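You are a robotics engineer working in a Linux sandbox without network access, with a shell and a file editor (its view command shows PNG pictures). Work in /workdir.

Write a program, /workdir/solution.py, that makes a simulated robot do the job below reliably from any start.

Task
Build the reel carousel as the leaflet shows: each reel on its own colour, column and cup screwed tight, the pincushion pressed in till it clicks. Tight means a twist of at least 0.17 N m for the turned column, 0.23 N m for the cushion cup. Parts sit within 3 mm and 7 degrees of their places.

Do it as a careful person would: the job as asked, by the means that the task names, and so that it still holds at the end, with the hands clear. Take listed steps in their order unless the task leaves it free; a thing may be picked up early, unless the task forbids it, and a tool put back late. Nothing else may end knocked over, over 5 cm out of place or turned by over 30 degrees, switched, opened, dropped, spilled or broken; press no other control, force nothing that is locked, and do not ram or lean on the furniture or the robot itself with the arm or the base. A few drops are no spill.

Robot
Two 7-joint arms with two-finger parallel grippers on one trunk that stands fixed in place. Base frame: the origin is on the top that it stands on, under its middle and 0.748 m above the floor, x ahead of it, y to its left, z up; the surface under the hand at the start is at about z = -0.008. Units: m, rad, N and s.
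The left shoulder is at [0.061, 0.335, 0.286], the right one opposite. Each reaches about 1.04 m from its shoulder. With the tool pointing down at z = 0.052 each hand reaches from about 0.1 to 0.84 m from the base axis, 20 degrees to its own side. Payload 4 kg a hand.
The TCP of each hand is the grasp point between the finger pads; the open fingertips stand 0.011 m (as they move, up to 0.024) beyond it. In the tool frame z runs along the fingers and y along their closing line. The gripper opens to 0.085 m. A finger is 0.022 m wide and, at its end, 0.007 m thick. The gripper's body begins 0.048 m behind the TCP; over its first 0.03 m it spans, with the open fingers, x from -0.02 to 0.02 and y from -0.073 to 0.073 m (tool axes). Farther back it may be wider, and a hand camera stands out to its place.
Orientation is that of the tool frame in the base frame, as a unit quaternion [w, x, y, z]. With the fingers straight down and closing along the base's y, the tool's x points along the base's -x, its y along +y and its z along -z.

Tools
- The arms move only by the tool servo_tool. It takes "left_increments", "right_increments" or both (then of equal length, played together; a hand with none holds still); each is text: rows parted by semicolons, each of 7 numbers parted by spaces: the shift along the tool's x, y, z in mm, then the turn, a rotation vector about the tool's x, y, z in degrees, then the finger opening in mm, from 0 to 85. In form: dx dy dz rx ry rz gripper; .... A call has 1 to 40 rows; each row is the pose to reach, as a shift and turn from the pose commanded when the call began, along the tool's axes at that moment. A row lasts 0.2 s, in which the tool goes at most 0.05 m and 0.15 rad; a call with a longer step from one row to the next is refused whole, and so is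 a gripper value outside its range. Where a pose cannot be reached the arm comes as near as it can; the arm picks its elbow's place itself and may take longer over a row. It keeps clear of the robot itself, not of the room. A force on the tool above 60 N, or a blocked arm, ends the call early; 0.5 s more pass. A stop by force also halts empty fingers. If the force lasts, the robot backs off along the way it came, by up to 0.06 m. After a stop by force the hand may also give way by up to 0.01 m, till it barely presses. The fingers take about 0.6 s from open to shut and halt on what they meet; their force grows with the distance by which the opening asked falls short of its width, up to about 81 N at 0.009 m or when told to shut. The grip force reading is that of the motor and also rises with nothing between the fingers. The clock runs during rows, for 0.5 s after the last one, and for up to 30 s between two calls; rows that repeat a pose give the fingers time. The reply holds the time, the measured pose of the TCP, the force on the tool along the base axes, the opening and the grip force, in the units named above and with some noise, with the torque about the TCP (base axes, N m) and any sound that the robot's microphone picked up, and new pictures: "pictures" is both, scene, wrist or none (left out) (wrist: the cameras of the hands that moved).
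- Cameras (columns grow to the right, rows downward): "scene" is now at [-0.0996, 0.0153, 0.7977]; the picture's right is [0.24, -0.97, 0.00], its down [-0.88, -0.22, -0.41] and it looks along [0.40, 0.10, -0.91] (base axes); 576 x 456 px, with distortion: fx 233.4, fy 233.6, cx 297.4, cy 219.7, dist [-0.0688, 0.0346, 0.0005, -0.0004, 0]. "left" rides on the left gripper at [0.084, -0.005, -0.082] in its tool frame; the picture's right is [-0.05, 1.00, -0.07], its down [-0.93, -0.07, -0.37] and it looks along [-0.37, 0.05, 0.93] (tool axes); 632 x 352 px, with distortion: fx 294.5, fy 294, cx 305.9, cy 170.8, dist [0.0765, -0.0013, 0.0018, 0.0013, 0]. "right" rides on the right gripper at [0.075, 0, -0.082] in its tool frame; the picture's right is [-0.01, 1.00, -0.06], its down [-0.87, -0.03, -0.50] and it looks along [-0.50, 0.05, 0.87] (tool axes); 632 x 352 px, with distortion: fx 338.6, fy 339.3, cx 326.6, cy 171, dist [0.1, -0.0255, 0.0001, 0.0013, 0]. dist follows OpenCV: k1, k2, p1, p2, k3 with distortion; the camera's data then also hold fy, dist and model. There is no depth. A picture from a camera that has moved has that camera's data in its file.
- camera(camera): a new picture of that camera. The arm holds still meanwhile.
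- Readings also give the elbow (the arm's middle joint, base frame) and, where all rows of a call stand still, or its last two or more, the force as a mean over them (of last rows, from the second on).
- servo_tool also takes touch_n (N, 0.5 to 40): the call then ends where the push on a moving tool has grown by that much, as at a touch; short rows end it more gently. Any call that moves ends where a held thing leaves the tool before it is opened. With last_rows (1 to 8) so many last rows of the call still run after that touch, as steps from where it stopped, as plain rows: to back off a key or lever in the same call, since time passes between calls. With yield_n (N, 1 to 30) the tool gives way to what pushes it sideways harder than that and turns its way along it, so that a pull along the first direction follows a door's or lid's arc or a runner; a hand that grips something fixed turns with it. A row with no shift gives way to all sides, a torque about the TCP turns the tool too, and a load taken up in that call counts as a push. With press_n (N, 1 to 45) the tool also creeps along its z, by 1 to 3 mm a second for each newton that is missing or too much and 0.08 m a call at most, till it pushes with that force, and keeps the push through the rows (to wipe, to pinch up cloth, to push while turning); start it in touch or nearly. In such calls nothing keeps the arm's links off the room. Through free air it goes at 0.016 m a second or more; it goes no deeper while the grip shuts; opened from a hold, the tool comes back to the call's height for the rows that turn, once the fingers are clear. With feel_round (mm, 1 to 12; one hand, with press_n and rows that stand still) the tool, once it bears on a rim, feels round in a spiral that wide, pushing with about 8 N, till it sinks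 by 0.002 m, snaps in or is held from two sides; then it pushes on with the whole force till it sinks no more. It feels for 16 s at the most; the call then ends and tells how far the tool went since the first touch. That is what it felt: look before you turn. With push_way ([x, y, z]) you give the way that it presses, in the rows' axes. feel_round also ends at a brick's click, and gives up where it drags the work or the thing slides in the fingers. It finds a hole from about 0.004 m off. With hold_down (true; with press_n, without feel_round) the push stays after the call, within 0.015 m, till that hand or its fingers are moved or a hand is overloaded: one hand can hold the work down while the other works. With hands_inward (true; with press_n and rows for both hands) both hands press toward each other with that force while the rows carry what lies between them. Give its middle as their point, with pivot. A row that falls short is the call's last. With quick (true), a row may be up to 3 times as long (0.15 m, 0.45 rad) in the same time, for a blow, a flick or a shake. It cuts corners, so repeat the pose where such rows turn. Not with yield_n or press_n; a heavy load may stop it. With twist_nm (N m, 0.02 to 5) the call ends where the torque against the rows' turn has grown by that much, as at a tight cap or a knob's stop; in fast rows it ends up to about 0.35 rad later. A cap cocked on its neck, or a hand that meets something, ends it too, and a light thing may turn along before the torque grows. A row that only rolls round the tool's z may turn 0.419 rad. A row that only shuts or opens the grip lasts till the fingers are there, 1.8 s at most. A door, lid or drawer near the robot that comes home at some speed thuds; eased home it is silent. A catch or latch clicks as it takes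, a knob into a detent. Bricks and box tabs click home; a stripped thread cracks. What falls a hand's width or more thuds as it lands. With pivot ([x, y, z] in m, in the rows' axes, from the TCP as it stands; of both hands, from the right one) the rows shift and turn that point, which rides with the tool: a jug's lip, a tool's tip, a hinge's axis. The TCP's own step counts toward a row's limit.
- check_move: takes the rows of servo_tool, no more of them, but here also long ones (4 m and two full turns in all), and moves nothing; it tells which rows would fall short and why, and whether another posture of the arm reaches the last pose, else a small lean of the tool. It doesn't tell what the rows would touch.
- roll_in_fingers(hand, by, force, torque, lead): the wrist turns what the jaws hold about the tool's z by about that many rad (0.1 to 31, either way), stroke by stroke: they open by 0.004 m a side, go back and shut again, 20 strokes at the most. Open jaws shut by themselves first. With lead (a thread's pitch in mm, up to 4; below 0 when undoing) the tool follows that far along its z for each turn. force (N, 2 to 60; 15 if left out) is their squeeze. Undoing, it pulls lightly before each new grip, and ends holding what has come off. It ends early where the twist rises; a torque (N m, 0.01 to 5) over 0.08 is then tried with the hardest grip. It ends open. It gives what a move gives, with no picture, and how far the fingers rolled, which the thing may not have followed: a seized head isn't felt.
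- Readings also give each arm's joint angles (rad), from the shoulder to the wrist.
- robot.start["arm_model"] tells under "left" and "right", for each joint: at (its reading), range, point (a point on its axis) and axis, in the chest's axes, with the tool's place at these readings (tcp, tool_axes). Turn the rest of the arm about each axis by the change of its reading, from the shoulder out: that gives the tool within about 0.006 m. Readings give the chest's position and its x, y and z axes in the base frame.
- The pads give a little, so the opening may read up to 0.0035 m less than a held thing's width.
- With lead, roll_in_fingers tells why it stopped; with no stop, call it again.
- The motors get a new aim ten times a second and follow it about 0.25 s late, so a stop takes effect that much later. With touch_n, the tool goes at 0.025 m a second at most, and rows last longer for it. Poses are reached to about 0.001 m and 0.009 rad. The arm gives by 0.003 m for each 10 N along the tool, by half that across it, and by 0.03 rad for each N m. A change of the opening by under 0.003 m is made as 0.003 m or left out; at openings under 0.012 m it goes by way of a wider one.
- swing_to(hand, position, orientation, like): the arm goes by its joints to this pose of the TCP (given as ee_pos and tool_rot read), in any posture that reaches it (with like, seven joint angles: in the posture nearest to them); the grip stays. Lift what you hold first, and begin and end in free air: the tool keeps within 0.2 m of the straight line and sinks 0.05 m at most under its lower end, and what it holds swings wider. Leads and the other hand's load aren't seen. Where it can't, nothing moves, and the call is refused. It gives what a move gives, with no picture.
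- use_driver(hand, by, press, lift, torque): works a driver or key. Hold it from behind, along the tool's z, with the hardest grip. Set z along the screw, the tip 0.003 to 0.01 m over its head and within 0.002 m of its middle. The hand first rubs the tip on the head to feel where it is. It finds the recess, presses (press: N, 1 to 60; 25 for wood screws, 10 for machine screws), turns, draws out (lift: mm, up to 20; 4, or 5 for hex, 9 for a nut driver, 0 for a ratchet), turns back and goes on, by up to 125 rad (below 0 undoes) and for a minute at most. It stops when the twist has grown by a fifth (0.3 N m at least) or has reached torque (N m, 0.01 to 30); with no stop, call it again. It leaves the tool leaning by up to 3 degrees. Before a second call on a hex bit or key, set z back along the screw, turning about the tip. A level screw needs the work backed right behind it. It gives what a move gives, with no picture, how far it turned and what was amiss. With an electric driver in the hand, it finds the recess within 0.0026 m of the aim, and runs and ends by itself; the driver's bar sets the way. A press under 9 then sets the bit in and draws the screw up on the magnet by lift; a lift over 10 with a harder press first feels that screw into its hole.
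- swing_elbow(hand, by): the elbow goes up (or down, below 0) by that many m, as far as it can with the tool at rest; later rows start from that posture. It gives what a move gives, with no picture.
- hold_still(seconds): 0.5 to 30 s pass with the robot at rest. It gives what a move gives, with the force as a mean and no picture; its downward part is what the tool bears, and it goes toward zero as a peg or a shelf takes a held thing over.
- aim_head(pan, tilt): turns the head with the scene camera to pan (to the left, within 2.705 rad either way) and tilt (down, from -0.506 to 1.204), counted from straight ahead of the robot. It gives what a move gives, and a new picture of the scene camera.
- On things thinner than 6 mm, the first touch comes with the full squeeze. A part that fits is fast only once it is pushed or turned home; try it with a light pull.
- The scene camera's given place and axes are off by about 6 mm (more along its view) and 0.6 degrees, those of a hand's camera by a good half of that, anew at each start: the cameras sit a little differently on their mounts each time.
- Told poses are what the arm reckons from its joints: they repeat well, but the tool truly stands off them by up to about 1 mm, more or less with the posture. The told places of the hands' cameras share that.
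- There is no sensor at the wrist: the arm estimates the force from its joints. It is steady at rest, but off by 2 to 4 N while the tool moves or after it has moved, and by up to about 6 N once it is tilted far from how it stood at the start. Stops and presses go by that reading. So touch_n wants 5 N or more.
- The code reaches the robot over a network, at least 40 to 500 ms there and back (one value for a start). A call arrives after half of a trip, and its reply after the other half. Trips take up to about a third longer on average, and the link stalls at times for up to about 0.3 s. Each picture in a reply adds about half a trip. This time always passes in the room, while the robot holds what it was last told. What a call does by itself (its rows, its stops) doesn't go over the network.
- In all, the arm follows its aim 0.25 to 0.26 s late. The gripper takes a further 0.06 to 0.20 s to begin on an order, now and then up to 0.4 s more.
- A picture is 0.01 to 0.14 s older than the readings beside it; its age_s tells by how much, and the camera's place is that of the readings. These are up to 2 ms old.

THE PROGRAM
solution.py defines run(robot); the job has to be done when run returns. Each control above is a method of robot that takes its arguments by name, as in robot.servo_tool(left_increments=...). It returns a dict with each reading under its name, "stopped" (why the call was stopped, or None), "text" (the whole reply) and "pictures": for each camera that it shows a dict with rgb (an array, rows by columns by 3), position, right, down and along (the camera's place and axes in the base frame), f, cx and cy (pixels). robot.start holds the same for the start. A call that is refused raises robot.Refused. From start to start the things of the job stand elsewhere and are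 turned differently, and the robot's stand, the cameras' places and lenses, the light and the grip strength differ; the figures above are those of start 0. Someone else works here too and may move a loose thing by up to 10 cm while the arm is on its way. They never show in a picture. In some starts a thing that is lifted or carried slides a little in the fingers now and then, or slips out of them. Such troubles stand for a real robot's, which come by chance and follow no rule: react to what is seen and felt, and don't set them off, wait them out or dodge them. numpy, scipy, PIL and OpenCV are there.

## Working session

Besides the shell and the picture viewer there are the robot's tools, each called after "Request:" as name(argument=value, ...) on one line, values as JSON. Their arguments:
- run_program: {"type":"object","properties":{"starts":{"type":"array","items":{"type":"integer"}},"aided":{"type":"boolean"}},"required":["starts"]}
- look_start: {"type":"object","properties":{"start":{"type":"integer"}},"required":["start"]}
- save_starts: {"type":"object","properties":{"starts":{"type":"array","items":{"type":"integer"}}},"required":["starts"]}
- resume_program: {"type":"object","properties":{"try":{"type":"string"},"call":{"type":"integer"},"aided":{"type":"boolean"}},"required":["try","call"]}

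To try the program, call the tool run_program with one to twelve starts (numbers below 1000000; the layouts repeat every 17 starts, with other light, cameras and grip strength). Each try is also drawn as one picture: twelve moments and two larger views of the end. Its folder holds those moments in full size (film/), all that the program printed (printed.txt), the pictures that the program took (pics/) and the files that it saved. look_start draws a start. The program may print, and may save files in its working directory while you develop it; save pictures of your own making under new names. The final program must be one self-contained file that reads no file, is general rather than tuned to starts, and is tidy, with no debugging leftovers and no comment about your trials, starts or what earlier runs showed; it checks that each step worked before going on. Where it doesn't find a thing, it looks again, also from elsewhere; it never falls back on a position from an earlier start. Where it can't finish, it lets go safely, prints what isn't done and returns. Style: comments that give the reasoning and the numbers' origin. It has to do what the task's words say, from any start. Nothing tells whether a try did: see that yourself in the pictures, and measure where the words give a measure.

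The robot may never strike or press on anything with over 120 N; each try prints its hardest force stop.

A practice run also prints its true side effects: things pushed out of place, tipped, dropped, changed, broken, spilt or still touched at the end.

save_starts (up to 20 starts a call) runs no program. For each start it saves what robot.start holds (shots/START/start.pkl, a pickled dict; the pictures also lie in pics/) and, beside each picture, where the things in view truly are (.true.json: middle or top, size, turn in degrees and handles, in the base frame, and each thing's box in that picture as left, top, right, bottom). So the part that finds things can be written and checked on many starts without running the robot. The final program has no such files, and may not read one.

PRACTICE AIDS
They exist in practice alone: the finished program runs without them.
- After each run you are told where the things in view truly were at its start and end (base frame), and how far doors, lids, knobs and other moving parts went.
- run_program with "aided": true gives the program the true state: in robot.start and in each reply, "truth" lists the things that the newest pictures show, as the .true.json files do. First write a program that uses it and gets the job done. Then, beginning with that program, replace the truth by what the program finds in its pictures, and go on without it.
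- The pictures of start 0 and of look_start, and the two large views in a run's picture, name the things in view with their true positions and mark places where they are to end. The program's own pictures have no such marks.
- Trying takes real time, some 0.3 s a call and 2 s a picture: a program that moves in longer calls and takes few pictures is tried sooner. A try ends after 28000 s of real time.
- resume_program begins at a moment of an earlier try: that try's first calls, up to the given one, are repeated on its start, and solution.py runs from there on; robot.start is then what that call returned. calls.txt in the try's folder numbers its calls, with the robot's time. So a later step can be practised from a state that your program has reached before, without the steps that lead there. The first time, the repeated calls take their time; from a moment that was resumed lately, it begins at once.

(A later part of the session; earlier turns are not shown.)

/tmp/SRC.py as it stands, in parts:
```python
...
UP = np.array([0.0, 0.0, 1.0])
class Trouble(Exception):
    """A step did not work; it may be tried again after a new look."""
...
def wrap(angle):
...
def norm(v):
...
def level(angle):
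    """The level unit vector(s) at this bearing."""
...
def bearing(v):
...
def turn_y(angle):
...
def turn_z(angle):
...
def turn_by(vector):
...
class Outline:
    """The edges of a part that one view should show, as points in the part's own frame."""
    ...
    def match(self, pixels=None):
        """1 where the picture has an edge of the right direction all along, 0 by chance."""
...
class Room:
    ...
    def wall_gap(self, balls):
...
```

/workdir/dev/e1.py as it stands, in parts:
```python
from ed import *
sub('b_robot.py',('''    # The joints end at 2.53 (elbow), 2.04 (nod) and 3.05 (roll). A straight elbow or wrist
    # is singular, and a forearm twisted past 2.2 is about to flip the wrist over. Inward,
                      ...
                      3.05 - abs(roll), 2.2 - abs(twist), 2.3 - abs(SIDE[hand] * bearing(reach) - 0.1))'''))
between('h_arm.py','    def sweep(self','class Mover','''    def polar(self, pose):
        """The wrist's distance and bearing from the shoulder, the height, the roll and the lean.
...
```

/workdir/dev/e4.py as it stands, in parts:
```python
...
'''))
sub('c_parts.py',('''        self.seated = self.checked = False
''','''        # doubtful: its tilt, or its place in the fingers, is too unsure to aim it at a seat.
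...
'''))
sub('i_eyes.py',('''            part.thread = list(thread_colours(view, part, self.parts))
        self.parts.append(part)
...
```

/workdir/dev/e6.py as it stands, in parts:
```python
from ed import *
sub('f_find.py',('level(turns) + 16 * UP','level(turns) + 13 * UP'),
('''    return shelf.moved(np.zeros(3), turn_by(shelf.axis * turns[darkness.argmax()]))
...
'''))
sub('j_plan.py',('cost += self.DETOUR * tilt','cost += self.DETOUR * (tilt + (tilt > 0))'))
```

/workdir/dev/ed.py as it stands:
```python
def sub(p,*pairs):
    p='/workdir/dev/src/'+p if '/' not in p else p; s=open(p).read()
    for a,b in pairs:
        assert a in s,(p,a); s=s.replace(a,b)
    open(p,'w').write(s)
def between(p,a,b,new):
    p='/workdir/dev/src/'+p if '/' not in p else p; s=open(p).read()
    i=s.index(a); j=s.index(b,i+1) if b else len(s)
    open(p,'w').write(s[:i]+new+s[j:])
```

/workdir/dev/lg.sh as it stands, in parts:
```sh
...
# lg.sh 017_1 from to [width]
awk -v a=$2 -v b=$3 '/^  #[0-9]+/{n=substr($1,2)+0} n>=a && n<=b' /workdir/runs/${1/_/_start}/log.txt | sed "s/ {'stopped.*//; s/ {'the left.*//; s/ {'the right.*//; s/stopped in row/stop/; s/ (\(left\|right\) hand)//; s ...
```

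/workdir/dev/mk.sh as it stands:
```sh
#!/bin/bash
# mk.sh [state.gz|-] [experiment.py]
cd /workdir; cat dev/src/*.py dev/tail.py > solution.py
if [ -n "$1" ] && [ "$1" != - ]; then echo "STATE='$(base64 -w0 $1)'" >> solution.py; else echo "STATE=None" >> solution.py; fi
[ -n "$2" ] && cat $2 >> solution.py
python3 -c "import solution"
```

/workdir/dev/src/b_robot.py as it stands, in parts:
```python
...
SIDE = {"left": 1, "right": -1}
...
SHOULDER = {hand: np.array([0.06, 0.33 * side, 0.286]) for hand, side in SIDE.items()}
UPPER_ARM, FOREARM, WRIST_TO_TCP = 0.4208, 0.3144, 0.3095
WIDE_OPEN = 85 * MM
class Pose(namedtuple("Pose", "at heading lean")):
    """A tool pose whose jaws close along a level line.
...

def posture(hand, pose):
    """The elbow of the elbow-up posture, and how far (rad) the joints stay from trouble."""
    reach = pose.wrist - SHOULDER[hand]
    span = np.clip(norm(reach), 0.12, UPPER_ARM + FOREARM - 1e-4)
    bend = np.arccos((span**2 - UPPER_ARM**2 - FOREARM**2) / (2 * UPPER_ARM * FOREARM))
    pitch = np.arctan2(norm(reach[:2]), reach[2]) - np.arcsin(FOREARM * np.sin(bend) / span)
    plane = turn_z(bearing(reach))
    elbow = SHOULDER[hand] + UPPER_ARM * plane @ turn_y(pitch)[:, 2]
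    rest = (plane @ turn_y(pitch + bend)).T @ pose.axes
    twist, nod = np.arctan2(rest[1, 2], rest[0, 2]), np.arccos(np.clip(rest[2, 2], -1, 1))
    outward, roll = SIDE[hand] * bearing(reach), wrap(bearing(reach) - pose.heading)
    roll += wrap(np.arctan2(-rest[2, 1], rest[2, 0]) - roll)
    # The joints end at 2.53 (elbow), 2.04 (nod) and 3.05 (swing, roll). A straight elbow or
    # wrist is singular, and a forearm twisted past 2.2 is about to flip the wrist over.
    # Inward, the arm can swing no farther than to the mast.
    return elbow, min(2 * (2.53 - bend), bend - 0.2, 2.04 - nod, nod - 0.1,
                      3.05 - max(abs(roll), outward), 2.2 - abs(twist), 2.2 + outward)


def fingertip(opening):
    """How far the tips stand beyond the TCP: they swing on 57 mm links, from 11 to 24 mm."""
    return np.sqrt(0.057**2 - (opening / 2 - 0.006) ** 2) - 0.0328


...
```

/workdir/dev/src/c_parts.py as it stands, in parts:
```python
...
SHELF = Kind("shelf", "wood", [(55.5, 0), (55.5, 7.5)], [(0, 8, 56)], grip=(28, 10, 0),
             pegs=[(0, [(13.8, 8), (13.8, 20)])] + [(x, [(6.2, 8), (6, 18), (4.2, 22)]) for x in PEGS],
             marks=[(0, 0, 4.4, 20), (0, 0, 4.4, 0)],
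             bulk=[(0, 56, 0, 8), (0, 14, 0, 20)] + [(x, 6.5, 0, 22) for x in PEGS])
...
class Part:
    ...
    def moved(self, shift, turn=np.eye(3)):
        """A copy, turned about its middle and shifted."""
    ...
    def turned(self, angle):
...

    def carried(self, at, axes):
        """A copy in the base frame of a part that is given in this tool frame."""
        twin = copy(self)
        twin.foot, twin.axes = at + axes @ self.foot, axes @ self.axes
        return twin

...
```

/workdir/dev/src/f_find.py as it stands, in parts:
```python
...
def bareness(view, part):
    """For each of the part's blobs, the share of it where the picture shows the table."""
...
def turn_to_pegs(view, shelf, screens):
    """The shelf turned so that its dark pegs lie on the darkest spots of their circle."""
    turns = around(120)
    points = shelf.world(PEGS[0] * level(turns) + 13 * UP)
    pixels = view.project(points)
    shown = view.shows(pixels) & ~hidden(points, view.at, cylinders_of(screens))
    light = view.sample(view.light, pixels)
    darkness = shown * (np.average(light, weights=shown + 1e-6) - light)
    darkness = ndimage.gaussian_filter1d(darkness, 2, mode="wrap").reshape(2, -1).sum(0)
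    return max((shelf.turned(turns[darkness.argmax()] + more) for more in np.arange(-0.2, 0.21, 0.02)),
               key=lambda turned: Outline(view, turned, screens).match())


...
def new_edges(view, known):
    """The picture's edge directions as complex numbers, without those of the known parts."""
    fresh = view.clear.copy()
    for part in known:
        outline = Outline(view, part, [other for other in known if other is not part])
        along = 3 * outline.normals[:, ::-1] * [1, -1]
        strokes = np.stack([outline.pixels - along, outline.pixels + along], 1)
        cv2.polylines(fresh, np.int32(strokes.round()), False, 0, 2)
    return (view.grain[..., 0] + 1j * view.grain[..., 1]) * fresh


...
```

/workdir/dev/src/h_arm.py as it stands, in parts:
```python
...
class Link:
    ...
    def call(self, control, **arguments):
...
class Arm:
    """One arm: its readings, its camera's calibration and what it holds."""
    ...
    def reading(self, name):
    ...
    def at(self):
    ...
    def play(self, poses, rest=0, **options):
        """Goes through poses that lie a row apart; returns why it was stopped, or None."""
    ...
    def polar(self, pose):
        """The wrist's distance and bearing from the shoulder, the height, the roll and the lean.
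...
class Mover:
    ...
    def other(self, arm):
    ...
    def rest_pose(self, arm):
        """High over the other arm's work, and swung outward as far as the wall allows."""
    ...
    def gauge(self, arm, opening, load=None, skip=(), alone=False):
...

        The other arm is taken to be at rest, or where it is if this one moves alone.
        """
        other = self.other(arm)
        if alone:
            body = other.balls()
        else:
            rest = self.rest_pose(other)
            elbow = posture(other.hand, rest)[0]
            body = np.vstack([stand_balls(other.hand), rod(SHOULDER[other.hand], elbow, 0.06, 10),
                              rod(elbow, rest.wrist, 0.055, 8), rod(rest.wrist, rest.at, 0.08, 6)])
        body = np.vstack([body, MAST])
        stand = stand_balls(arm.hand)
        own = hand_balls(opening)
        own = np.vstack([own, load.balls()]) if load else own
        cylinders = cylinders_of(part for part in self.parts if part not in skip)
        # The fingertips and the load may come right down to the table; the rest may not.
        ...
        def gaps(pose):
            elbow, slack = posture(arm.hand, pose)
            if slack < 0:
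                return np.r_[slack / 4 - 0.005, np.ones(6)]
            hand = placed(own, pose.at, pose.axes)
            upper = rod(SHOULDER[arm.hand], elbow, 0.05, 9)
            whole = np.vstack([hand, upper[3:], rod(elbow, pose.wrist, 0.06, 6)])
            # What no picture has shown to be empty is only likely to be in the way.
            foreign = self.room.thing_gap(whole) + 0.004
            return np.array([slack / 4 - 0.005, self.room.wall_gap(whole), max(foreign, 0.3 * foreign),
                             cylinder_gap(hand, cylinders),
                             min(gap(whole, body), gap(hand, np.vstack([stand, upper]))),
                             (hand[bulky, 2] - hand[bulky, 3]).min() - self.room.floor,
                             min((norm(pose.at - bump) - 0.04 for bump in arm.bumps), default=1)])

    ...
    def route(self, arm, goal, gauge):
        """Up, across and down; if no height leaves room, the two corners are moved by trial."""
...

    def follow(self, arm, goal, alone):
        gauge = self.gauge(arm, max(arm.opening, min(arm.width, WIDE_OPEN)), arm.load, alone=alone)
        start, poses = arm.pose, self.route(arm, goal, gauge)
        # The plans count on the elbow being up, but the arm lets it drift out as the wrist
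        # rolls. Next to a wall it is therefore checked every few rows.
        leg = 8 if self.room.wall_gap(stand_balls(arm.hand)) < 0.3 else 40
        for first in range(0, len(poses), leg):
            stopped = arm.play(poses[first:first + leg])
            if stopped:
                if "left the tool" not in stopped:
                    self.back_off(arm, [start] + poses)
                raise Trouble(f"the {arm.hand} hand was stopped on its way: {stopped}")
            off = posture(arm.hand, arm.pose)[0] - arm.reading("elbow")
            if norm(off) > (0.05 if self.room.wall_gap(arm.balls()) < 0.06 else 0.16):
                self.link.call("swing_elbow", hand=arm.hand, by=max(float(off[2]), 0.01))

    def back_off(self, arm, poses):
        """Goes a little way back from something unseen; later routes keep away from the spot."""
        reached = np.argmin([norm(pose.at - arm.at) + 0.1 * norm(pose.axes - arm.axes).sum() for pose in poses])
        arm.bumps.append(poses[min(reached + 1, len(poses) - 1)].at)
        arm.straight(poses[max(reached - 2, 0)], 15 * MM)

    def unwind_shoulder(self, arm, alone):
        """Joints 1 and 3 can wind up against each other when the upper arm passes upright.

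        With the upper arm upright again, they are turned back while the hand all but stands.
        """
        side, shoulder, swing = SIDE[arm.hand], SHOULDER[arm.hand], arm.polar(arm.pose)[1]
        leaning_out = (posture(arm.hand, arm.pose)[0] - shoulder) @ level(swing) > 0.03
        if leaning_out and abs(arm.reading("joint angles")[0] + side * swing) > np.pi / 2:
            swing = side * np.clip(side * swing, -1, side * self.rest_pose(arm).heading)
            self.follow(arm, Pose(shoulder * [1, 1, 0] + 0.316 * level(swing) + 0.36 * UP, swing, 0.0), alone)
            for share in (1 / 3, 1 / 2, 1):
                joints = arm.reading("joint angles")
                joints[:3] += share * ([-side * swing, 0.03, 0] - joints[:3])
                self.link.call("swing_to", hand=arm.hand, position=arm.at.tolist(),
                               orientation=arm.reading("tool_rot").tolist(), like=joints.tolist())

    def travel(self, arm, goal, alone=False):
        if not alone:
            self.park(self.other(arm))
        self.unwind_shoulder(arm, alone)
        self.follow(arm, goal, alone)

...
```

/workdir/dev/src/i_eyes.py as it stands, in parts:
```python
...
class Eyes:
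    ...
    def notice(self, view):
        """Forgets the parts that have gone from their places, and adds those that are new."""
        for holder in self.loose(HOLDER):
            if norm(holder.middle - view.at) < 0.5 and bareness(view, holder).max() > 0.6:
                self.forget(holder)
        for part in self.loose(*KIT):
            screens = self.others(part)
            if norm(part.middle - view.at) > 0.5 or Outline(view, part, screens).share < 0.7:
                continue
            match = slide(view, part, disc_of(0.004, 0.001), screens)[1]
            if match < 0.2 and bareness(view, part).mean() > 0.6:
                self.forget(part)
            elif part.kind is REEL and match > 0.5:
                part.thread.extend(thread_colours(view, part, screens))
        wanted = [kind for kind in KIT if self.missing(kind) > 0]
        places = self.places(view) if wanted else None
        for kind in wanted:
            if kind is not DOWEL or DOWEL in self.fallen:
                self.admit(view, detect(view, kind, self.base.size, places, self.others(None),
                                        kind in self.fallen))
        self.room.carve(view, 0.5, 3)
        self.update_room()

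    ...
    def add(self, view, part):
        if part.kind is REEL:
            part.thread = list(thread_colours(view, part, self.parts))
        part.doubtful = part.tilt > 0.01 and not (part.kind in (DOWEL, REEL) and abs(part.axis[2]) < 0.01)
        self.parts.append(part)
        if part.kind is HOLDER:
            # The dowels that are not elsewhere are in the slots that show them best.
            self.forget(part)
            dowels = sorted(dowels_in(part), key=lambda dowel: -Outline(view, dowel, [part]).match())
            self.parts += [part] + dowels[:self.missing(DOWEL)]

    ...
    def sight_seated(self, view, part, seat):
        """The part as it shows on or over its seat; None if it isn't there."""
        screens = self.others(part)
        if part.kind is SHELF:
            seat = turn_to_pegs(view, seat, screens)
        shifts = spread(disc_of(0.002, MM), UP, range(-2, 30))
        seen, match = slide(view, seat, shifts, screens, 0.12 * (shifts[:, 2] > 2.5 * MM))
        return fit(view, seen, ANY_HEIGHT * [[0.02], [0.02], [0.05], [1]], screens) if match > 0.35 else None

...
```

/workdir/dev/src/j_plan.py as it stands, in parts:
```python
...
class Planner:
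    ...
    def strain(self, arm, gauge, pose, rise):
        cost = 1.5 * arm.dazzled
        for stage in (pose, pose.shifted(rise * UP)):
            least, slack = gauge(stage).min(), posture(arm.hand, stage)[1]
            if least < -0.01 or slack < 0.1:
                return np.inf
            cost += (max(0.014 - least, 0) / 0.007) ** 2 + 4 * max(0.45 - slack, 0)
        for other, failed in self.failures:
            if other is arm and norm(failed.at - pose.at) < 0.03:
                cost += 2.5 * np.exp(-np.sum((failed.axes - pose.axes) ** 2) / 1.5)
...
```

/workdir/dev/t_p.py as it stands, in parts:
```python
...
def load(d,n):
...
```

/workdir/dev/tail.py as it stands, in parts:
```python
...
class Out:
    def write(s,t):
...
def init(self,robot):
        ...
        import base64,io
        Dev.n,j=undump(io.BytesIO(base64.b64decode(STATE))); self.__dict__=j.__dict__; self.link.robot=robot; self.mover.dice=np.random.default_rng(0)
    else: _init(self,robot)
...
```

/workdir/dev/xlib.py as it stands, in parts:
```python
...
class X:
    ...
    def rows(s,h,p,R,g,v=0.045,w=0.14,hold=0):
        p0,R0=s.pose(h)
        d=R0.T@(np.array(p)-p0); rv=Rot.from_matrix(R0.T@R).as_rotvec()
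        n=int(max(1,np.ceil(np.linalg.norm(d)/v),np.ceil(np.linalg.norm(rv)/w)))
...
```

Request:
resume_program(try="031_start141", call=346)

```text
start 141: the program ran to its end; ended at 749 s after 5 calls; force stops 0; side effects: none; picture: runs/032_start141/film.png
truly, at the start (base frame, m): carousel base middle [0.337, -0.203, 0.016], turned -90.0 degrees; reel dowel middle [0.269, 0.177, 0.038], turned 25.0 degrees; blue cotton reel middle [0.358, -0.368, 0.02], turned 100.0 degrees; reel dowel middle [0.249, 0.095, 0.038], turned -55.0 degrees; green cotton reel middle [0.186, -0.129, 0.02], turned 45.0 degrees; reel dowel middle [0.239, 0.053, 0.038], turned -20.0 degrees; white cotton reel middle [0.231, -0.392, 0.02], turned -89.0 degrees; purple cotton reel middle [0.062, -0.52, 0.02], turned 112.0 degrees; black cotton reel middle [0.159, -0.194, 0.02], turned -75.0 degrees; thimble shelf middle [0.367, 0.003, 0.009], turned 18.0 degrees; steel thimble middle [0.075, -0.243, 0.01], turned -147.0 degrees; steel thimble middle [0.358, -0.566, 0.01], turned -65.0 degrees; turned column middle [0.45, 0.214, 0.016], turned 91.0 degrees; cushion cup middle [0.317, -0.458, 0.012], turned 31.0 degrees; red pincushion middle [0.276, -0.531, 0.017], turned -42.0 degrees; leaflet middle [0.587, -0.247, 0.121], turned -99.0 degrees
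truly, at the end (base frame, m): carousel base middle [0.336, -0.203, 0.016], turned -97.0 degrees; reel dowel middle [0.269, 0.177, 0.038], turned 24.0 degrees; red cotton reel middle [0.096, -0.423, 0.02], turned -21.0 degrees; blue cotton reel middle [0.358, -0.368, 0.02], turned 100.0 degrees; reel dowel middle [0.272, -0.231, 0.038], turned -101.0 degrees; green cotton reel middle [0.186, -0.129, 0.02], turned 45.0 degrees; reel dowel middle [0.28, -0.161, 0.038], turned -32.0 degrees; white cotton reel middle [0.231, -0.392, 0.02], turned -89.0 degrees; purple cotton reel middle [0.062, -0.52, 0.02], turned 112.0 degrees; black cotton reel middle [0.159, -0.194, 0.02], turned -75.0 degrees; thimble shelf middle [0.367, 0.003, 0.009], turned 18.0 degrees; steel thimble middle [0.075, -0.243, 0.01], turned -147.0 degrees; steel thimble middle [0.358, -0.566, 0.01], turned -65.0 degrees; turned column middle [0.336, -0.203, 0.087], turned 167.0 degrees; cushion cup middle [0.317, -0.458, 0.012], turned 31.0 degrees; red pincushion middle [0.276, -0.531, 0.017], turned -42.0 degrees
: text}, **options)
  File "solution.py", line 2209, in call
    r=_call(self,control,**k); Dev.n+=1
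  File "solution.py", line 992, in call
    raise Trouble(f"{control} was refused: {refusal}") from None
<run_path>.Trouble: servo_tool was refused: row 1 steps farther than a row can; nothing moved
```

```bash
cd /workdir/dev && sed -i 's/self.link.robot=robot; self.mover.dice/self.link.robot=robot; self.link.readings=robot.start if "left_ee_pos" in robot.start else robot.hold_still(seconds=.5); self.mover.dice/' tail.py && ./mk.sh runs/031_start141/e0348.gz dev/x10.py
```

```text
(no output)
```

Request:
resume_program(try="031_start141", call=346)

```text
start 141: the program ran to its end; ended at 761 s after 11 calls; force stops 0; side effects: none; picture: runs/033_start141/film.png
truly, at the start (base frame, m): carousel base middle [0.337, -0.203, 0.016], turned -90.0 degrees; reel dowel middle [0.269, 0.177, 0.038], turned 25.0 degrees; blue cotton reel middle [0.358, -0.368, 0.02], turned 100.0 degrees; reel dowel middle [0.249, 0.095, 0.038], turned -55.0 degrees; green cotton reel middle [0.186, -0.129, 0.02], turned 45.0 degrees; reel dowel middle [0.239, 0.053, 0.038], turned -20.0 degrees; white cotton reel middle [0.231, -0.392, 0.02], turned -89.0 degrees; purple cotton reel middle [0.062, -0.52, 0.02], turned 112.0 degrees; black cotton reel middle [0.159, -0.194, 0.02], turned -75.0 degrees; thimble shelf middle [0.367, 0.003, 0.009], turned 18.0 degrees; steel thimble middle [0.075, -0.243, 0.01], turned -147.0 degrees; steel thimble middle [0.358, -0.566, 0.01], turned -65.0 degrees; turned column middle [0.45, 0.214, 0.016], turned 91.0 degrees; cushion cup middle [0.317, -0.458, 0.012], turned 31.0 degrees; red pincushion middle [0.276, -0.531, 0.017], turned -42.0 degrees; leaflet middle [0.587, -0.247, 0.121], turned -99.0 degrees
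truly, at the end (base frame, m): carousel base middle [0.336, -0.203, 0.016], turned -97.0 degrees; reel dowel middle [0.269, 0.177, 0.038], turned 24.0 degrees; red cotton reel middle [0.096, -0.423, 0.02], turned -21.0 degrees; blue cotton reel middle [0.358, -0.368, 0.02], turned 100.0 degrees; reel dowel middle [0.272, -0.231, 0.038], turned -101.0 degrees; green cotton reel middle [0.186, -0.129, 0.02], turned 45.0 degrees; reel dowel middle [0.28, -0.161, 0.038], turned -32.0 degrees; white cotton reel middle [0.231, -0.392, 0.02], turned -89.0 degrees; purple cotton reel middle [0.062, -0.52, 0.02], turned 112.0 degrees; black cotton reel middle [0.159, -0.194, 0.02], turned -75.0 degrees; thimble shelf middle [0.367, 0.003, 0.009], turned 18.0 degrees; steel thimble middle [0.075, -0.243, 0.01], turned -147.0 degrees; steel thimble middle [0.358, -0.566, 0.01], turned -65.0 degrees; turned column middle [0.336, -0.203, 0.087], turned 167.0 degrees; cushion cup middle [0.317, -0.458, 0.012], turned 31.0 degrees; red pincushion middle [0.276, -0.531, 0.017], turned -42.0 degrees
```

```bash
cd /workdir/dev && grep -v "^  #" ../runs/033_start141/log.txt | cut -c1-220; grep -c leant ../runs/033_start141/log.txt
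```

```text
0 [0.067, 0.319, 0.706] [0.069, 0.322, 0.707] [ 1.64  0.01  0.9   2.43  1.03  0.79 -2.08] gap0.129 744.4
1 [0.081, 0.368, 0.704] [0.051, 0.338, 0.707] [ 1.88 -0.12  1.09  2.31  0.94  0.91 -1.85] gap0.078 745.5
swing0.01 [0.081, 0.366, 0.705] [0.052, 0.337, 0.707] [ 1.88 -0.11  1.09  2.31  0.94  0.91 -1.85] gap0.080 746.4
[]
swing0.1 [0.081, 0.366, 0.705] [0.052, 0.337, 0.707] [ 1.88 -0.11  1.09  2.31  0.94  0.91 -1.85] gap0.080 747.4
['left hand out of reach, approached as far as the arm can: row 1']
swing0.1 [0.081, 0.366, 0.705] [0.052, 0.337, 0.707] [ 1.88 -0.11  1.09  2.31  0.94  0.91 -1.85] gap0.080 748.4
['left hand out of reach, approached as far as the arm can: row 1']
p [0.105, 0.401, 0.698] [0.041, 0.345, 0.706] [ 2.03 -0.21  1.17  2.18  0.89  1.04 -1.67] gap0.041 749.3
p [0.105, 0.4, 0.698] [0.041, 0.346, 0.706] [ 2.03 -0.21  1.18  2.17  0.88  1.05 -1.66] gap0.042 750.3
roll [0.09, 0.387, 0.702] [0.081, 0.312, 0.706] [ 1.92 -0.17  1.11  2.16  0.83  1.   -2.  ] gap0.058 751.4
roll [0.084, 0.382, 0.703] [0.117, 0.288, 0.701] [ 1.85 -0.15  1.05  2.17  0.81  0.98 -2.4 ] gap0.064 752.4
roll [0.077, 0.373, 0.704] [0.14, 0.289, 0.697] [ 1.76 -0.12  0.99  2.16  0.78  0.96 -2.76] gap0.074 753.5
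roll [0.055, 0.352, 0.706] [0.124, 0.312, 0.701] [ 1.08 -0.06  0.37  2.15  0.69  0.9  -3.06] gap0.099 755.9
roll [-0.032, 0.197, 0.674] [0.066, 0.329, 0.707] [-1.03 -0.38 -1.29  2.12  0.    0.69 -2.68] gap0.268 761.0
== END #359 t761 cpu0
3
```

```bash
cd /workdir/dev && cat > t_q.py <<'E'
from lib import *
import re
M=pickle.load(open('/workdir/shots/141/start.pkl','rb'))['arm_model']
def fk(m,q):
    R=np.eye(3); t=np.array([0,0,.286]); P=[];A=[]
    for jn,a in zip(m['joints'],q):
        p=np.array(jn['point']); ax=np.array(jn['axis']); P.append(t+R@p); A.append(R@ax)
        T=turn_by(ax*(a-jn['at'])); t=t+R@(p-T@p); R=R@T
    return t+R@m['tcp'],R@np.array(m['tool_axes']).T,np.array(P),np.array(A)
def track(m,q,q1,W=np.ones(7),lam=0.03,n=12):
    a0,R0,_,_=fk(m,q); a1,R1,_,_=fk(m,q1); w=Rotation.from_matrix(R1@R0.T).as_rotvec()
    for f in np.r_[np.arange(1,n+1)/n,1,1,1]:
        a,R,P,A=fk(m,q); J=np.vstack([np.cross(A,a-P).T,A.T]); e=np.r_[a0+f*(a1-a0)-a,Rotation.from_matrix(turn_by(f*w)@R0@R.T).as_rotvec()]
        q=q+W*(J.T@np.linalg.solve(J*W@J.T+lam**2*np.eye(6),e))
    return q
if __name__=='__main__':
    print(M['left'])
    Q=np.array([[1.64,0.01,0.9,2.43,1.03,0.79,-2.08],[1.88,-0.12,1.09,2.31,0.94,0.91,-1.85],[2.03,-0.21,1.17,2.18,0.89,1.04,-1.67],[1.92,-0.17,1.11,2.16,0.83,1.,-2.],[1.85,-0.15,1.05,2.17,0.81,0.98,-2.4]])
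    for a,b in zip(Q,Q[1:]): print(b-a,track(M['left'],a,b)-a)
E
python3 t_q.py
```

```text
{'at': [0.8299, 0.65083, 0.04904, 0.87947, -0.02915, 1.61251, 2.34886], 'range': [[-3.05433, 3.05433], [-2.19911, 2.19911], [-3.05433, 3.05433], [0.03491, 2.53073], [-3.05433, 3.05433], [-2.04204, 2.04204], [-3.05433, 3.05433]], 'point': [[0.06, 0.33, -0.1283], [0.064, 0.3336, 0.0], [0.1547, 0.2439, 0.1674], [0.2362, 0.1454, 0.3346], [0.3779, -0.0073, 0.343], [0.4522, -0.0828, 0.3473], [0.4521, -0.0828, 0.1799]], 'axis': [[0.0, 0.0, -1.0], [0.7378, 0.675, 0.0], [0.4089, -0.447, 0.7956], [0.7106, 0.703, 0.0297], [0.7018, -0.7112, 0.0411], [0.7118, 0.7024, 0.0007], [0.0001, 0.0008, -1.0]], 'slides': [False, False, False, False, False, False, False], 'tcp': [0.4521, -0.0827, 0.0378], 'tool_axes': [[-1.0, -0.0008, -0.0001], [-0.0008, 1.0, 0.0008], [0.0001, 0.0008, -1.0]]}Traceback (most recent call last):
  File "/workdir/dev/t_q.py", line 19, in <module>
    for a,b in zip(Q,Q[1:]): print(b-a,track(M['left'],a,b)-a)
                                       ~~~~~^^^^^^^^^^^^^^^
  File "/workdir/dev/t_q.py", line 11, in track
    a0,R0,_,_=fk(m,q); a1,R1,_,_=fk(m,q1); w=Rotation.from_matrix(R1@R0.T).as_rotvec()
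              ~~^^^^^
  File "/workdir/dev/t_q.py", line 6, in fk
    for jn,a in zip(m['joints'],q):
                    ~^^^^^^^^^^
KeyError: 'joints'
```

```bash
cd /workdir/dev && python3 - <<'E'
from ed import *
sub('./t_q.py',("for jn,a in zip(m['joints'],q):","for p,ax,a0,a in zip(m['point'],m['axis'],m['at'],q):"),("np.array(jn['point'])","np.array(p)"),("np.array(jn['axis'])","np.array(ax)"),("jn['at']","a0"),("    print(M['left'])\n",""))
E
python3 t_q.py
```

```text
[ 0.24 -0.13  0.19 -0.12 -0.09  0.12  0.23] [ 0.02 -0.09 -0.   -0.12 -0.13  0.08  0.27]
[ 0.15 -0.09  0.08 -0.13 -0.05  0.13  0.18] [ 0.04 -0.05  0.02 -0.13 -0.09  0.09  0.23]
[-0.11  0.04 -0.06 -0.02 -0.06 -0.04 -0.33] [-0.08  0.03 -0.04 -0.02 -0.05 -0.03 -0.34]
[-0.07  0.02 -0.06  0.01 -0.02 -0.02 -0.4 ] [-0.07  0.02 -0.06  0.01 -0.02 -0.02 -0.4 ]
```

```bash
cd /workdir/dev && python3 - <<'E'
from ed import *
between('b_robot.py',"def posture(hand, pose):","def fingertip(",'''Posture = namedtuple("Posture", "elbow slack joints")


def posture(hand, pose):
    """The elbow-up posture for a pose; slack is how far (rad) its joints stay from trouble."""
    reach, side = pose.wrist - SHOULDER[hand], SIDE[hand]
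    span, swing = np.clip(norm(reach), 0.12, UPPER_ARM + FOREARM - 1e-4), bearing(reach)
    bend = np.arccos((span**2 - UPPER_ARM**2 - FOREARM**2) / (2 * UPPER_ARM * FOREARM))
    pitch = np.arctan2(norm(reach[:2]), reach[2]) - np.arcsin(FOREARM * np.sin(bend) / span)
    elbow = SHOULDER[hand] + UPPER_ARM * turn_z(swing) @ turn_y(pitch)[:, 2]
    rest = (turn_z(swing) @ turn_y(pitch + bend)).T @ pose.axes
    twist, nod = np.arctan2(rest[1, 2], rest[0, 2]), np.arccos(np.clip(rest[2, 2], -1, 1))
    roll = wrap(swing - pose.heading)
    roll += wrap(np.arctan2(-rest[2, 1], rest[2, 0]) - roll)
    # The joints end at 2.53 (elbow), 2.04 (nod) and 3.05 (swing, roll). A straight elbow or
    # wrist is singular, and a forearm twisted past 2.2 is about to flip the wrist over.
    # Inward, the arm can swing no farther than to the mast.
    slack = min(2 * (2.53 - bend), bend - 0.2, 2.04 - nod, nod - 0.1,
                3.05 - max(abs(roll), side * swing), 2.2 - abs(twist), 2.2 + side * swing)
    return Posture(elbow, slack, np.array([-side * swing, pitch, 0, bend, side * twist, nod, side * roll]))


''')
between('h_arm.py',"    def follow(","    def back_off",'''    def follow(self, arm, goal, alone):
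        """The plans count on the elbow being up, but the arm lets it drift out by up to 0.03 m
        a row. So the nearer a wall is, the more often the elbow is checked and set right."""
        def leeway(elbow):
            return self.room.wall_gap(np.r_[elbow, 0.055][None])

        gauge = self.gauge(arm, max(arm.opening, min(arm.width, WIDE_OPEN)), arm.load, alone=alone)
        poses = [arm.pose] + self.route(arm, goal, gauge)
        elbows, done = [posture(arm.hand, pose).elbow for pose in poses], 0
        while True:
            elbow = arm.reading("elbow")
            drift = leeway(elbows[done]) - leeway(elbow)
            if drift > max(0.015, leeway(elbow) - 0.05) or norm(elbows[done] - elbow) > 0.16:
                self.square_up(arm)
                drift = 0
            if done + 1 == len(poses):
                return
            leg = next((k for k, ahead in enumerate(elbows[done + 2:], 1)
                        if leeway(ahead) < min(drift + 0.03 * (k + 1), 0.25)), len(poses) - done - 1)
            stopped = arm.play(poses[done + 1:done + 1 + leg])
            done += leg
            if stopped:
                if "left the tool" not in stopped:
                    self.back_off(arm, poses)
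                raise Trouble(f"the {arm.hand} hand was stopped on its way: {stopped}")

''')
between('h_arm.py',"    def unwind_shoulder(","    def travel(",'''    def square_up(self, arm):
        """Brings the joints to the elbow-up posture, in steps so that the hand all but stands."""
        now, goal = arm.reading("joint angles"), posture(arm.hand, arm.pose).joints
        pose = {"position": arm.at.tolist(), "orientation": arm.reading("tool_rot").tolist()}
        with suppress(Trouble):
            for joints in np.linspace(now, goal, int(abs(goal - now).max() / 0.5) + 2)[1:]:
                self.link.call("swing_to", hand=arm.hand, like=joints.tolist(), **pose)

    def unwind_shoulder(self, arm, alone):
        """Joints 1 and 3 can wind up against each other when the upper arm passes upright.

        Only with the upper arm upright again can they be turned back.
        """
        side, swing, joints = SIDE[arm.hand], arm.polar(arm.pose)[1], posture(arm.hand, arm.pose).joints
        if joints[1] > 0.07 and abs(arm.reading("joint angles")[0] - joints[0]) > np.pi / 2:
            swing = side * np.clip(side * swing, -1, side * self.rest_pose(arm).heading)
            upright = SHOULDER[arm.hand] * [1, 1, 0] + 0.316 * level(swing) + 0.36 * UP
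            self.follow(arm, Pose(upright, swing, 0.0), alone)
            self.square_up(arm)

''')
import re
for f in ('h_arm.py','j_plan.py'):
    p='/workdir/dev/src/'+f; s=open(p).read()
    s=s.replace("posture(other.hand, rest)[0]","posture(other.hand, rest).elbow").replace("elbow, slack = posture(","elbow, slack, _ = posture(").replace("posture(arm.hand, stage)[1]","posture(arm.hand, stage).slack")
    open(p,'w').write(s)
E
grep -n "posture(" src/*.py | cut -c1-140; cat > /tmp/a.py <<'E'
import sys; sys.path.insert(0,'/workdir/dev')
from t_q import *
for h in SIDE:
    for p in (Pose(np.array([.4,.1,.2]),1.,.5),Pose(np.array([.3,-.1,.1]),-2.,-.6)):
        a,R,_,_=fk(M[h],posture(h,p).joints); print(h,(a-p.at)*1000,Rotation.from_matrix(R.T@p.axes).magnitude())
import os
D=[]
for s in range(17):
    st=pickle.load(open(f'/workdir/shots/{s}/start.pkl','rb'))
    for h in SIDE:
        a=Arm.__new__(Arm); a.link=FL(st); a.hand=h; P=posture(h,a.pose); D.append((round(float(abs(P.joints-a.reading('joint angles')).max()),1),round(float(norm(P.elbow-a.reading('elbow'))),2)))
print(D)
E
python3 /tmp/a.py
```

```text
src/b_robot.py:32:def posture(hand, pose):
src/h_arm.py:164:            elbow = posture(other.hand, rest).elbow
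src/h_arm.py:176:            elbow, slack, _ = posture(arm.hand, pose)
src/h_arm.py:242:        elbows, done = [posture(arm.hand, pose).elbow for pose in poses], 0
src/h_arm.py:268:        now, goal = arm.reading("joint angles"), posture(arm.hand, arm.pose).joints
src/h_arm.py:279:        side, swing, joints = SIDE[arm.hand], arm.polar(arm.pose)[1], posture(arm.hand, arm.pose).joints
src/j_plan.py:54:            least, slack = gauge(stage).min(), posture(arm.hand, stage).slack
left [-0.22 -1.25  0.08] 0.00016692382592649468
left [-0.57 -1.06  0.16] 0.00016741895370986883
right [-1.1   0.83 -0.  ] 0.0001985575480727736
right [-1.08  0.82 -0.02] 0.00018235105679325698
[(0.6, 0.05), (0.5, 0.06), (0.3, 0.03), (0.0, 0.01), (5.7, 0.2), (0.6, 0.07), (0.0, 0.01), (0.9, 0.06), (0.8, 0.1), (0.0, 0.01), (0.0, 0.0), (0.9, 0.07), (0.4, 0.06), (1.9, 0.22), (0.0, 0.01), (0.0, 0.01), (1.1, 0.17), (0.9, 0.13), (0.6, 0.07), (0.3, 0.02), (0.6, 0.03), (0.0, 0.0), (0.8, 0.1), (0.9, 0.09), (0.5, 0.07), (1.4, 0.17), (0.6, 0.07), (1.1, 0.09), (0.3, 0.02), (0.0, 0.01), (0.3, 0.04), (1.1, 0.04), (0.5, 0.03), (0.0, 0.0)]
```

```bash
cd /workdir/dev && python3 - <<'E'
from ed import *
between('h_arm.py',"    def square_up(","    def unwind_shoulder(",'''    def square_up(self, arm):
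        """Brings the joints to the elbow-up posture, in steps so that the hand all but stands.

        If they are wound up against each other, that would swing the arm wide; then the
        elbow is only raised.
        """
        now, (elbow, _, goal) = arm.reading("joint angles"), posture(arm.hand, arm.pose)
        apart, upright = abs(goal - now), abs(goal[1]) < 0.1
        pose = {"position": arm.at.tolist(), "orientation": arm.reading("tool_rot").tolist()}
        with suppress(Trouble):
            if apart[3 if upright else 0:].max() > np.pi / 2:
                self.link.call("swing_elbow", hand=arm.hand, by=float(elbow[2] - arm.reading("elbow")[2] + 0.02))
                return
            for joints in np.linspace(now, goal, int(apart.max() / 0.5) + 2)[1:]:
                self.link.call("swing_to", hand=arm.hand, like=joints.tolist(), **pose)

''')
sub('f_find.py',("""        strokes = np.stack([outline.pixels - along, outline.pixels + along], 1)
""","""        strokes = np.stack([outline.pixels - along, outline.pixels + along], 1)
        # The holder's model has dowels in all slots, but those count as parts of their own.
        strokes = strokes[outline.points[:, 2] <= part.kind.height]
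"""),
("""    return max((shelf.turned(turns[darkness.argmax()] + more) for more in np.arange(-0.2, 0.21, 0.02)),
               key=lambda turned: Outline(view, turned, screens).match())
""","""    return max((shelf.spun(turns[darkness.argmax()] + more) for more in np.arange(-0.2, 0.21, 0.02)),
               key=lambda spun: Outline(view, spun, screens).match())
"""))
sub('c_parts.py',("""    def carried(self, at, axes):""","""    def spun(self, angle):
        return self.moved(np.zeros(3), turn_by(self.axis * angle))

    def carried(self, at, axes):"""))
sub('i_eyes.py',("if match < 0.2 and bareness(view, part).mean() > 0.6:","if match < 0.22:"),
("""        part.doubtful = part.tilt""","""        if part.kind is SHELF:
            part = turn_to_pegs(view, part, self.parts)
        part.doubtful = part.tilt"""))
E
./lg.sh 031_142 544 552 140 | sed 's/ e0.* q\S*//'; ./lg.sh 031_142 566 582 140 | sed 's/ e0.* q\S*//' | grep -v "n1 "; grep -E "twist_nm|find_base|seated shelf" ../runs/031_start142/log.txt | sed "s/ {'stopped.*//; s/ {'the left.*//; s/ {'the right.*//; s/ e0.* q\S*//" | cut -c1-135 | tail -14; python3 sv.py 3 0.62 031_142:547 646 648 679 690 704
```

```text
  #544 t1084 l n7 {'touch_n': 8} [ 451.2 -191.4   21.1] h-2.69 l-0.00 F [-0.4, 0.9, 1.7] w29.6/30 g0 
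  #545 t1086 l n1  [ 452.  -191.5   21.7] h-2.70 l0.00 F [-0.2, 1.0, 1.2] w18.4/0 g44 
  #546 t1088 l n4  [ 451.4 -191.7   63.9] h-2.70 l-0.00 F [-0.6, 1.0, -1.1] w18.4/0 g44 
== deliver #546 t1088
== put_down #546 t1088 thimble[ 425. -225.    5.]axis[ 0.5  0.9 -0.1]
  #547 t1091 l n8  [ 447.9 -197.1  169. ] h-2.17 l0.00 F [-0.5, -0.4, -0.1] w18.4/0 g44 
  #548 t1093 l n8  [ 440.7 -206.2  168.4] h-1.09 l-0.00 F [-0.1, 0.2, -0.1] w18.4/0 g44 
  #549 t1096 l n8  [ 432.5 -216.   169.1] h-0.02 l-0.00 F [-1.1, 0.9, -0.1] w18.4/0 g43 
  #550 t1098 l n8  [ 425.8 -225.5  169.2] h1.05 l-0.00 F [0.8, 0.8, 0.7] w18.4/0 g44 
  #551 t1100 l n5  [ 424.2 -225.5   51.2] h1.05 l0.00 F [-1.5, -0.2, -0.6] w18.4/0 g44 
  #552 picture left
  load d [ 0.  0. -0.] foot [-10.9   0.   15.3] tilt-0.000 share0.42 m0.29 m0 0.29  err[-0.6 -0.   1.9] tilt90 steel cpu0.0
  base [0. 0. 0.] dyaw0.000 yaw6.5 share0.09 m0.89  err[-0.5 -0.2  0.2] tilt0 carousel
  #566 t1127 l n4  [ 430.5 -218.1   65. ] h1.08 l0.74 F [-3.2, -1.2, -3.8] w18.4/0 g44 
== deliver #566 t1127
== put_down #566 t1127 thimble[ 425. -225.    6.]
  #567 t1130 l n8  [ 361.4 -170.7  235.9] h0.91 l0.47 F [-1.1, -0.4, -2.9] w18.4/0 g43 
  #568 t1133 l n8  [421.6 -86.5 269.3] h0.36 l-0.41 F [-2.0, -0.5, 1.1] w18.4/0 g43 
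  #569 t1137 l n8  [ 455.4 -209.7  302.5] h-0.20 l-1.26 F [-1.4, 1.0, -0.5] w18.4/0 g44 
  #570 t1139 l n8  [ 408.5 -224.8   43.9] h0.00 l-0.92 F [-1.9, -0.9, 1.3] w18.4/0 g44 
  #572 picture left
  load d [ 0.4 -0.   0.5] foot [-4.1 -0.  26.1] tilt0.000 share0.48 m0.74 m0 0.69  err[-0.9 -0.1 -0.4] tilt5 steel cpu0.0
  base [0. 0. 0.] dyaw0.000 yaw6.5 share0.11 m0.94  err[-0.5 -0.2  0.2] tilt0 carousel
  #573 t1142 l n3  [ 406.7 -225.4   23.1] h0.00 l-0.91 F [-1.2, 0.5, 0.7] w18.4/0 g44 
  #574 t1144 l n11 {'touch_n': 5} [ 407.  -225.2   18.2] h0.00 l-0.91 F [-2.4, -0.9, 1.2] w18.4/0 g44 stop 6: TOUCH
  #576 t1147 l n5  [ 407.  -224.8   65.7] h-0.00 l-0.91 F [-0.3, 0.9, 2.5] w30.0/30 g0 
== pick #576 t1147 thimble
  grasp thimble[ 425. -225.    6.] left h6.02 l-0.00 cpu0.4
  #577 t1151 l n8  [ 423.7 -250.5   69.6] h-0.20 l-0.23 F [-0.6, -1.2, 0.3] w30.0/30 g0 
  #578 t1152 l n3  [ 425.8 -224.1   70.2] h-0.26 l0.01 F [0.2, 0.6, -0.3] w30.0/30 g0 
  #579 picture left
  confirm [ 2.6 -0.5  0. ] m0.51  err[ 0.6 -0.7  0.4] tilt0 steel
  #581 t1156 l n7 {'touch_n': 8} [ 426.7 -225.7   21.8] h-0.26 l0.00 F [0.0, 1.0, 0.2] w30.0/30 g0 
  #141 t276 l n6 {'twist_nm': 0.25} [394.2 -56.8 112.5] h0.73 l0.01 F [-1.0, 1.0, -0.6] Mz -0.22 w30.0/0 g43 stopped in row 2 (left han
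  find_base [-0.4  0.1  0. ] dyaw-0.060 red66 [66.0] cpu2.4
  seated shelf felt [0.  0.4 0.3] ('seen', [0.2, -0.2, 0.4], 'yaw0.016', 'share0.92 m0.83')  err[-0.1  0.5  0.1] tilt0 thimble 
  #446 t891 l n12 {'twist_nm': 0.2} [393.6 -51.9 157.6] h-2.66 l0.00 F [-2.1, 3.6, 12.4] Mz -0.14 w40.0/0 g44 
  #452 t906 l n12 {'twist_nm': 0.2} [394.1 -51.9 157.2] h-2.65 l0.00 F [-4.5, 0.9, 7.9] Mz -0.13 w40.0/0 g44 
  #458 t920 l n12 {'twist_nm': 0.2} [392.9 -52.2 156. ] h-2.66 l0.00 F [-2.3, -0.9, 9.6] Mz -0.2 w40.0/0 g44 
  #464 t932 l n12 {'twist_nm': 0.2} [393.6 -52.  155.3] h-2.66 l0.00 F [-3.2, 1.8, 8.6] Mz 0.02 w40.0/0 g44 
  #470 t943 l n12 {'twist_nm': 0.2} [394.3 -52.  155.5] h-0.37 l-0.01 F [-2.0, 0.7, -0.5] Mz -0.17 w40.0/0 g44 stopped in row 5 (left h
  #476 t952 l n6 {'twist_nm': 0.31} [394.6 -50.7 155.5] h0.78 l-0.00 F [-0.4, -0.4, -0.2] Mz -0.09 w40.0/0 g44 stopped in row 3 (left h
  #478 t955 l n6 {'twist_nm': 0.31} [394.8 -50.9 155.5] h0.76 l-0.00 F [-1.3, 0.6, -0.5] Mz -0.21 w40.0/0 g44 stopped in row 3 (left ha
  #480 t958 l n6 {'twist_nm': 0.31} [394.8 -51.  155.5] h0.75 l-0.00 F [-2.1, 0.5, 0.3] Mz -0.14 w40.0/0 g43 stopped in row 3 (left han
  #482 t961 l n6 {'twist_nm': 0.31} [394.7 -51.1 155.5] h0.72 l-0.00 F [-2.7, -0.1, -0.2] Mz -0.15 w40.0/0 g44 stopped in row 3 (left h
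  find_base [-0.5 -0.5  0. ] dyaw0.013 red67 [66.0] cpu1.0
  seated shelf felt [0. 0. 0.] ('seen', [0.3, -0.8, 0.2], 'yaw0.024', 'share0.77 m0.86')  err[-0.8 -0.1  0.1] tilt0 thimble 
```

View /workdir/dev/a.png

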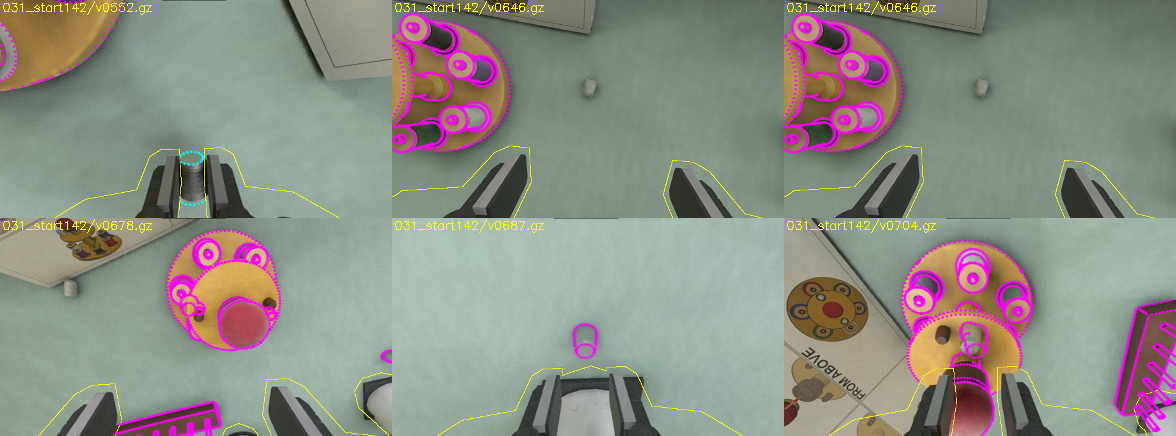

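```bash
cd /workdir; ls runs | tail -30; wc -l dev/src/*.py; cat dev/mk.sh
```

```text
020_start16
021_start16
022_start10
022_start11
022_start13
022_start14
022_start20
022_start21
022_start22
022_start26
022_start31
022_start33
022_start35
022_start36
025_start103
025_start138
025_start14
025_start22
025_start26
030_start103
031_start140
031_start141
031_start142
031_start143
031_start144
031_start145
031_start146
031_start147
032_start141
033_start141
    72 dev/src/a_head.py
    98 dev/src/b_robot.py
   168 dev/src/c_parts.py
   118 dev/src/d_view.py
   192 dev/src/e_fit.py
   251 dev/src/f_find.py
    88 dev/src/g_room.py
   314 dev/src/h_arm.py
   340 dev/src/i_eyes.py
   204 dev/src/j_plan.py
   365 dev/src/k_job.py
  2210 total
#!/bin/bash
# mk.sh [state.gz|-] [experiment.py]
cd /workdir; cat dev/src/*.py dev/tail.py > solution.py
if [ -n "$1" ] && [ "$1" != - ]; then echo "STATE='$(base64 -w0 $1)'" >> solution.py; else echo "STATE=None" >> solution.py; fi
[ -n "$2" ] && cat $2 >> solution.py
python3 -c "import solution"
```

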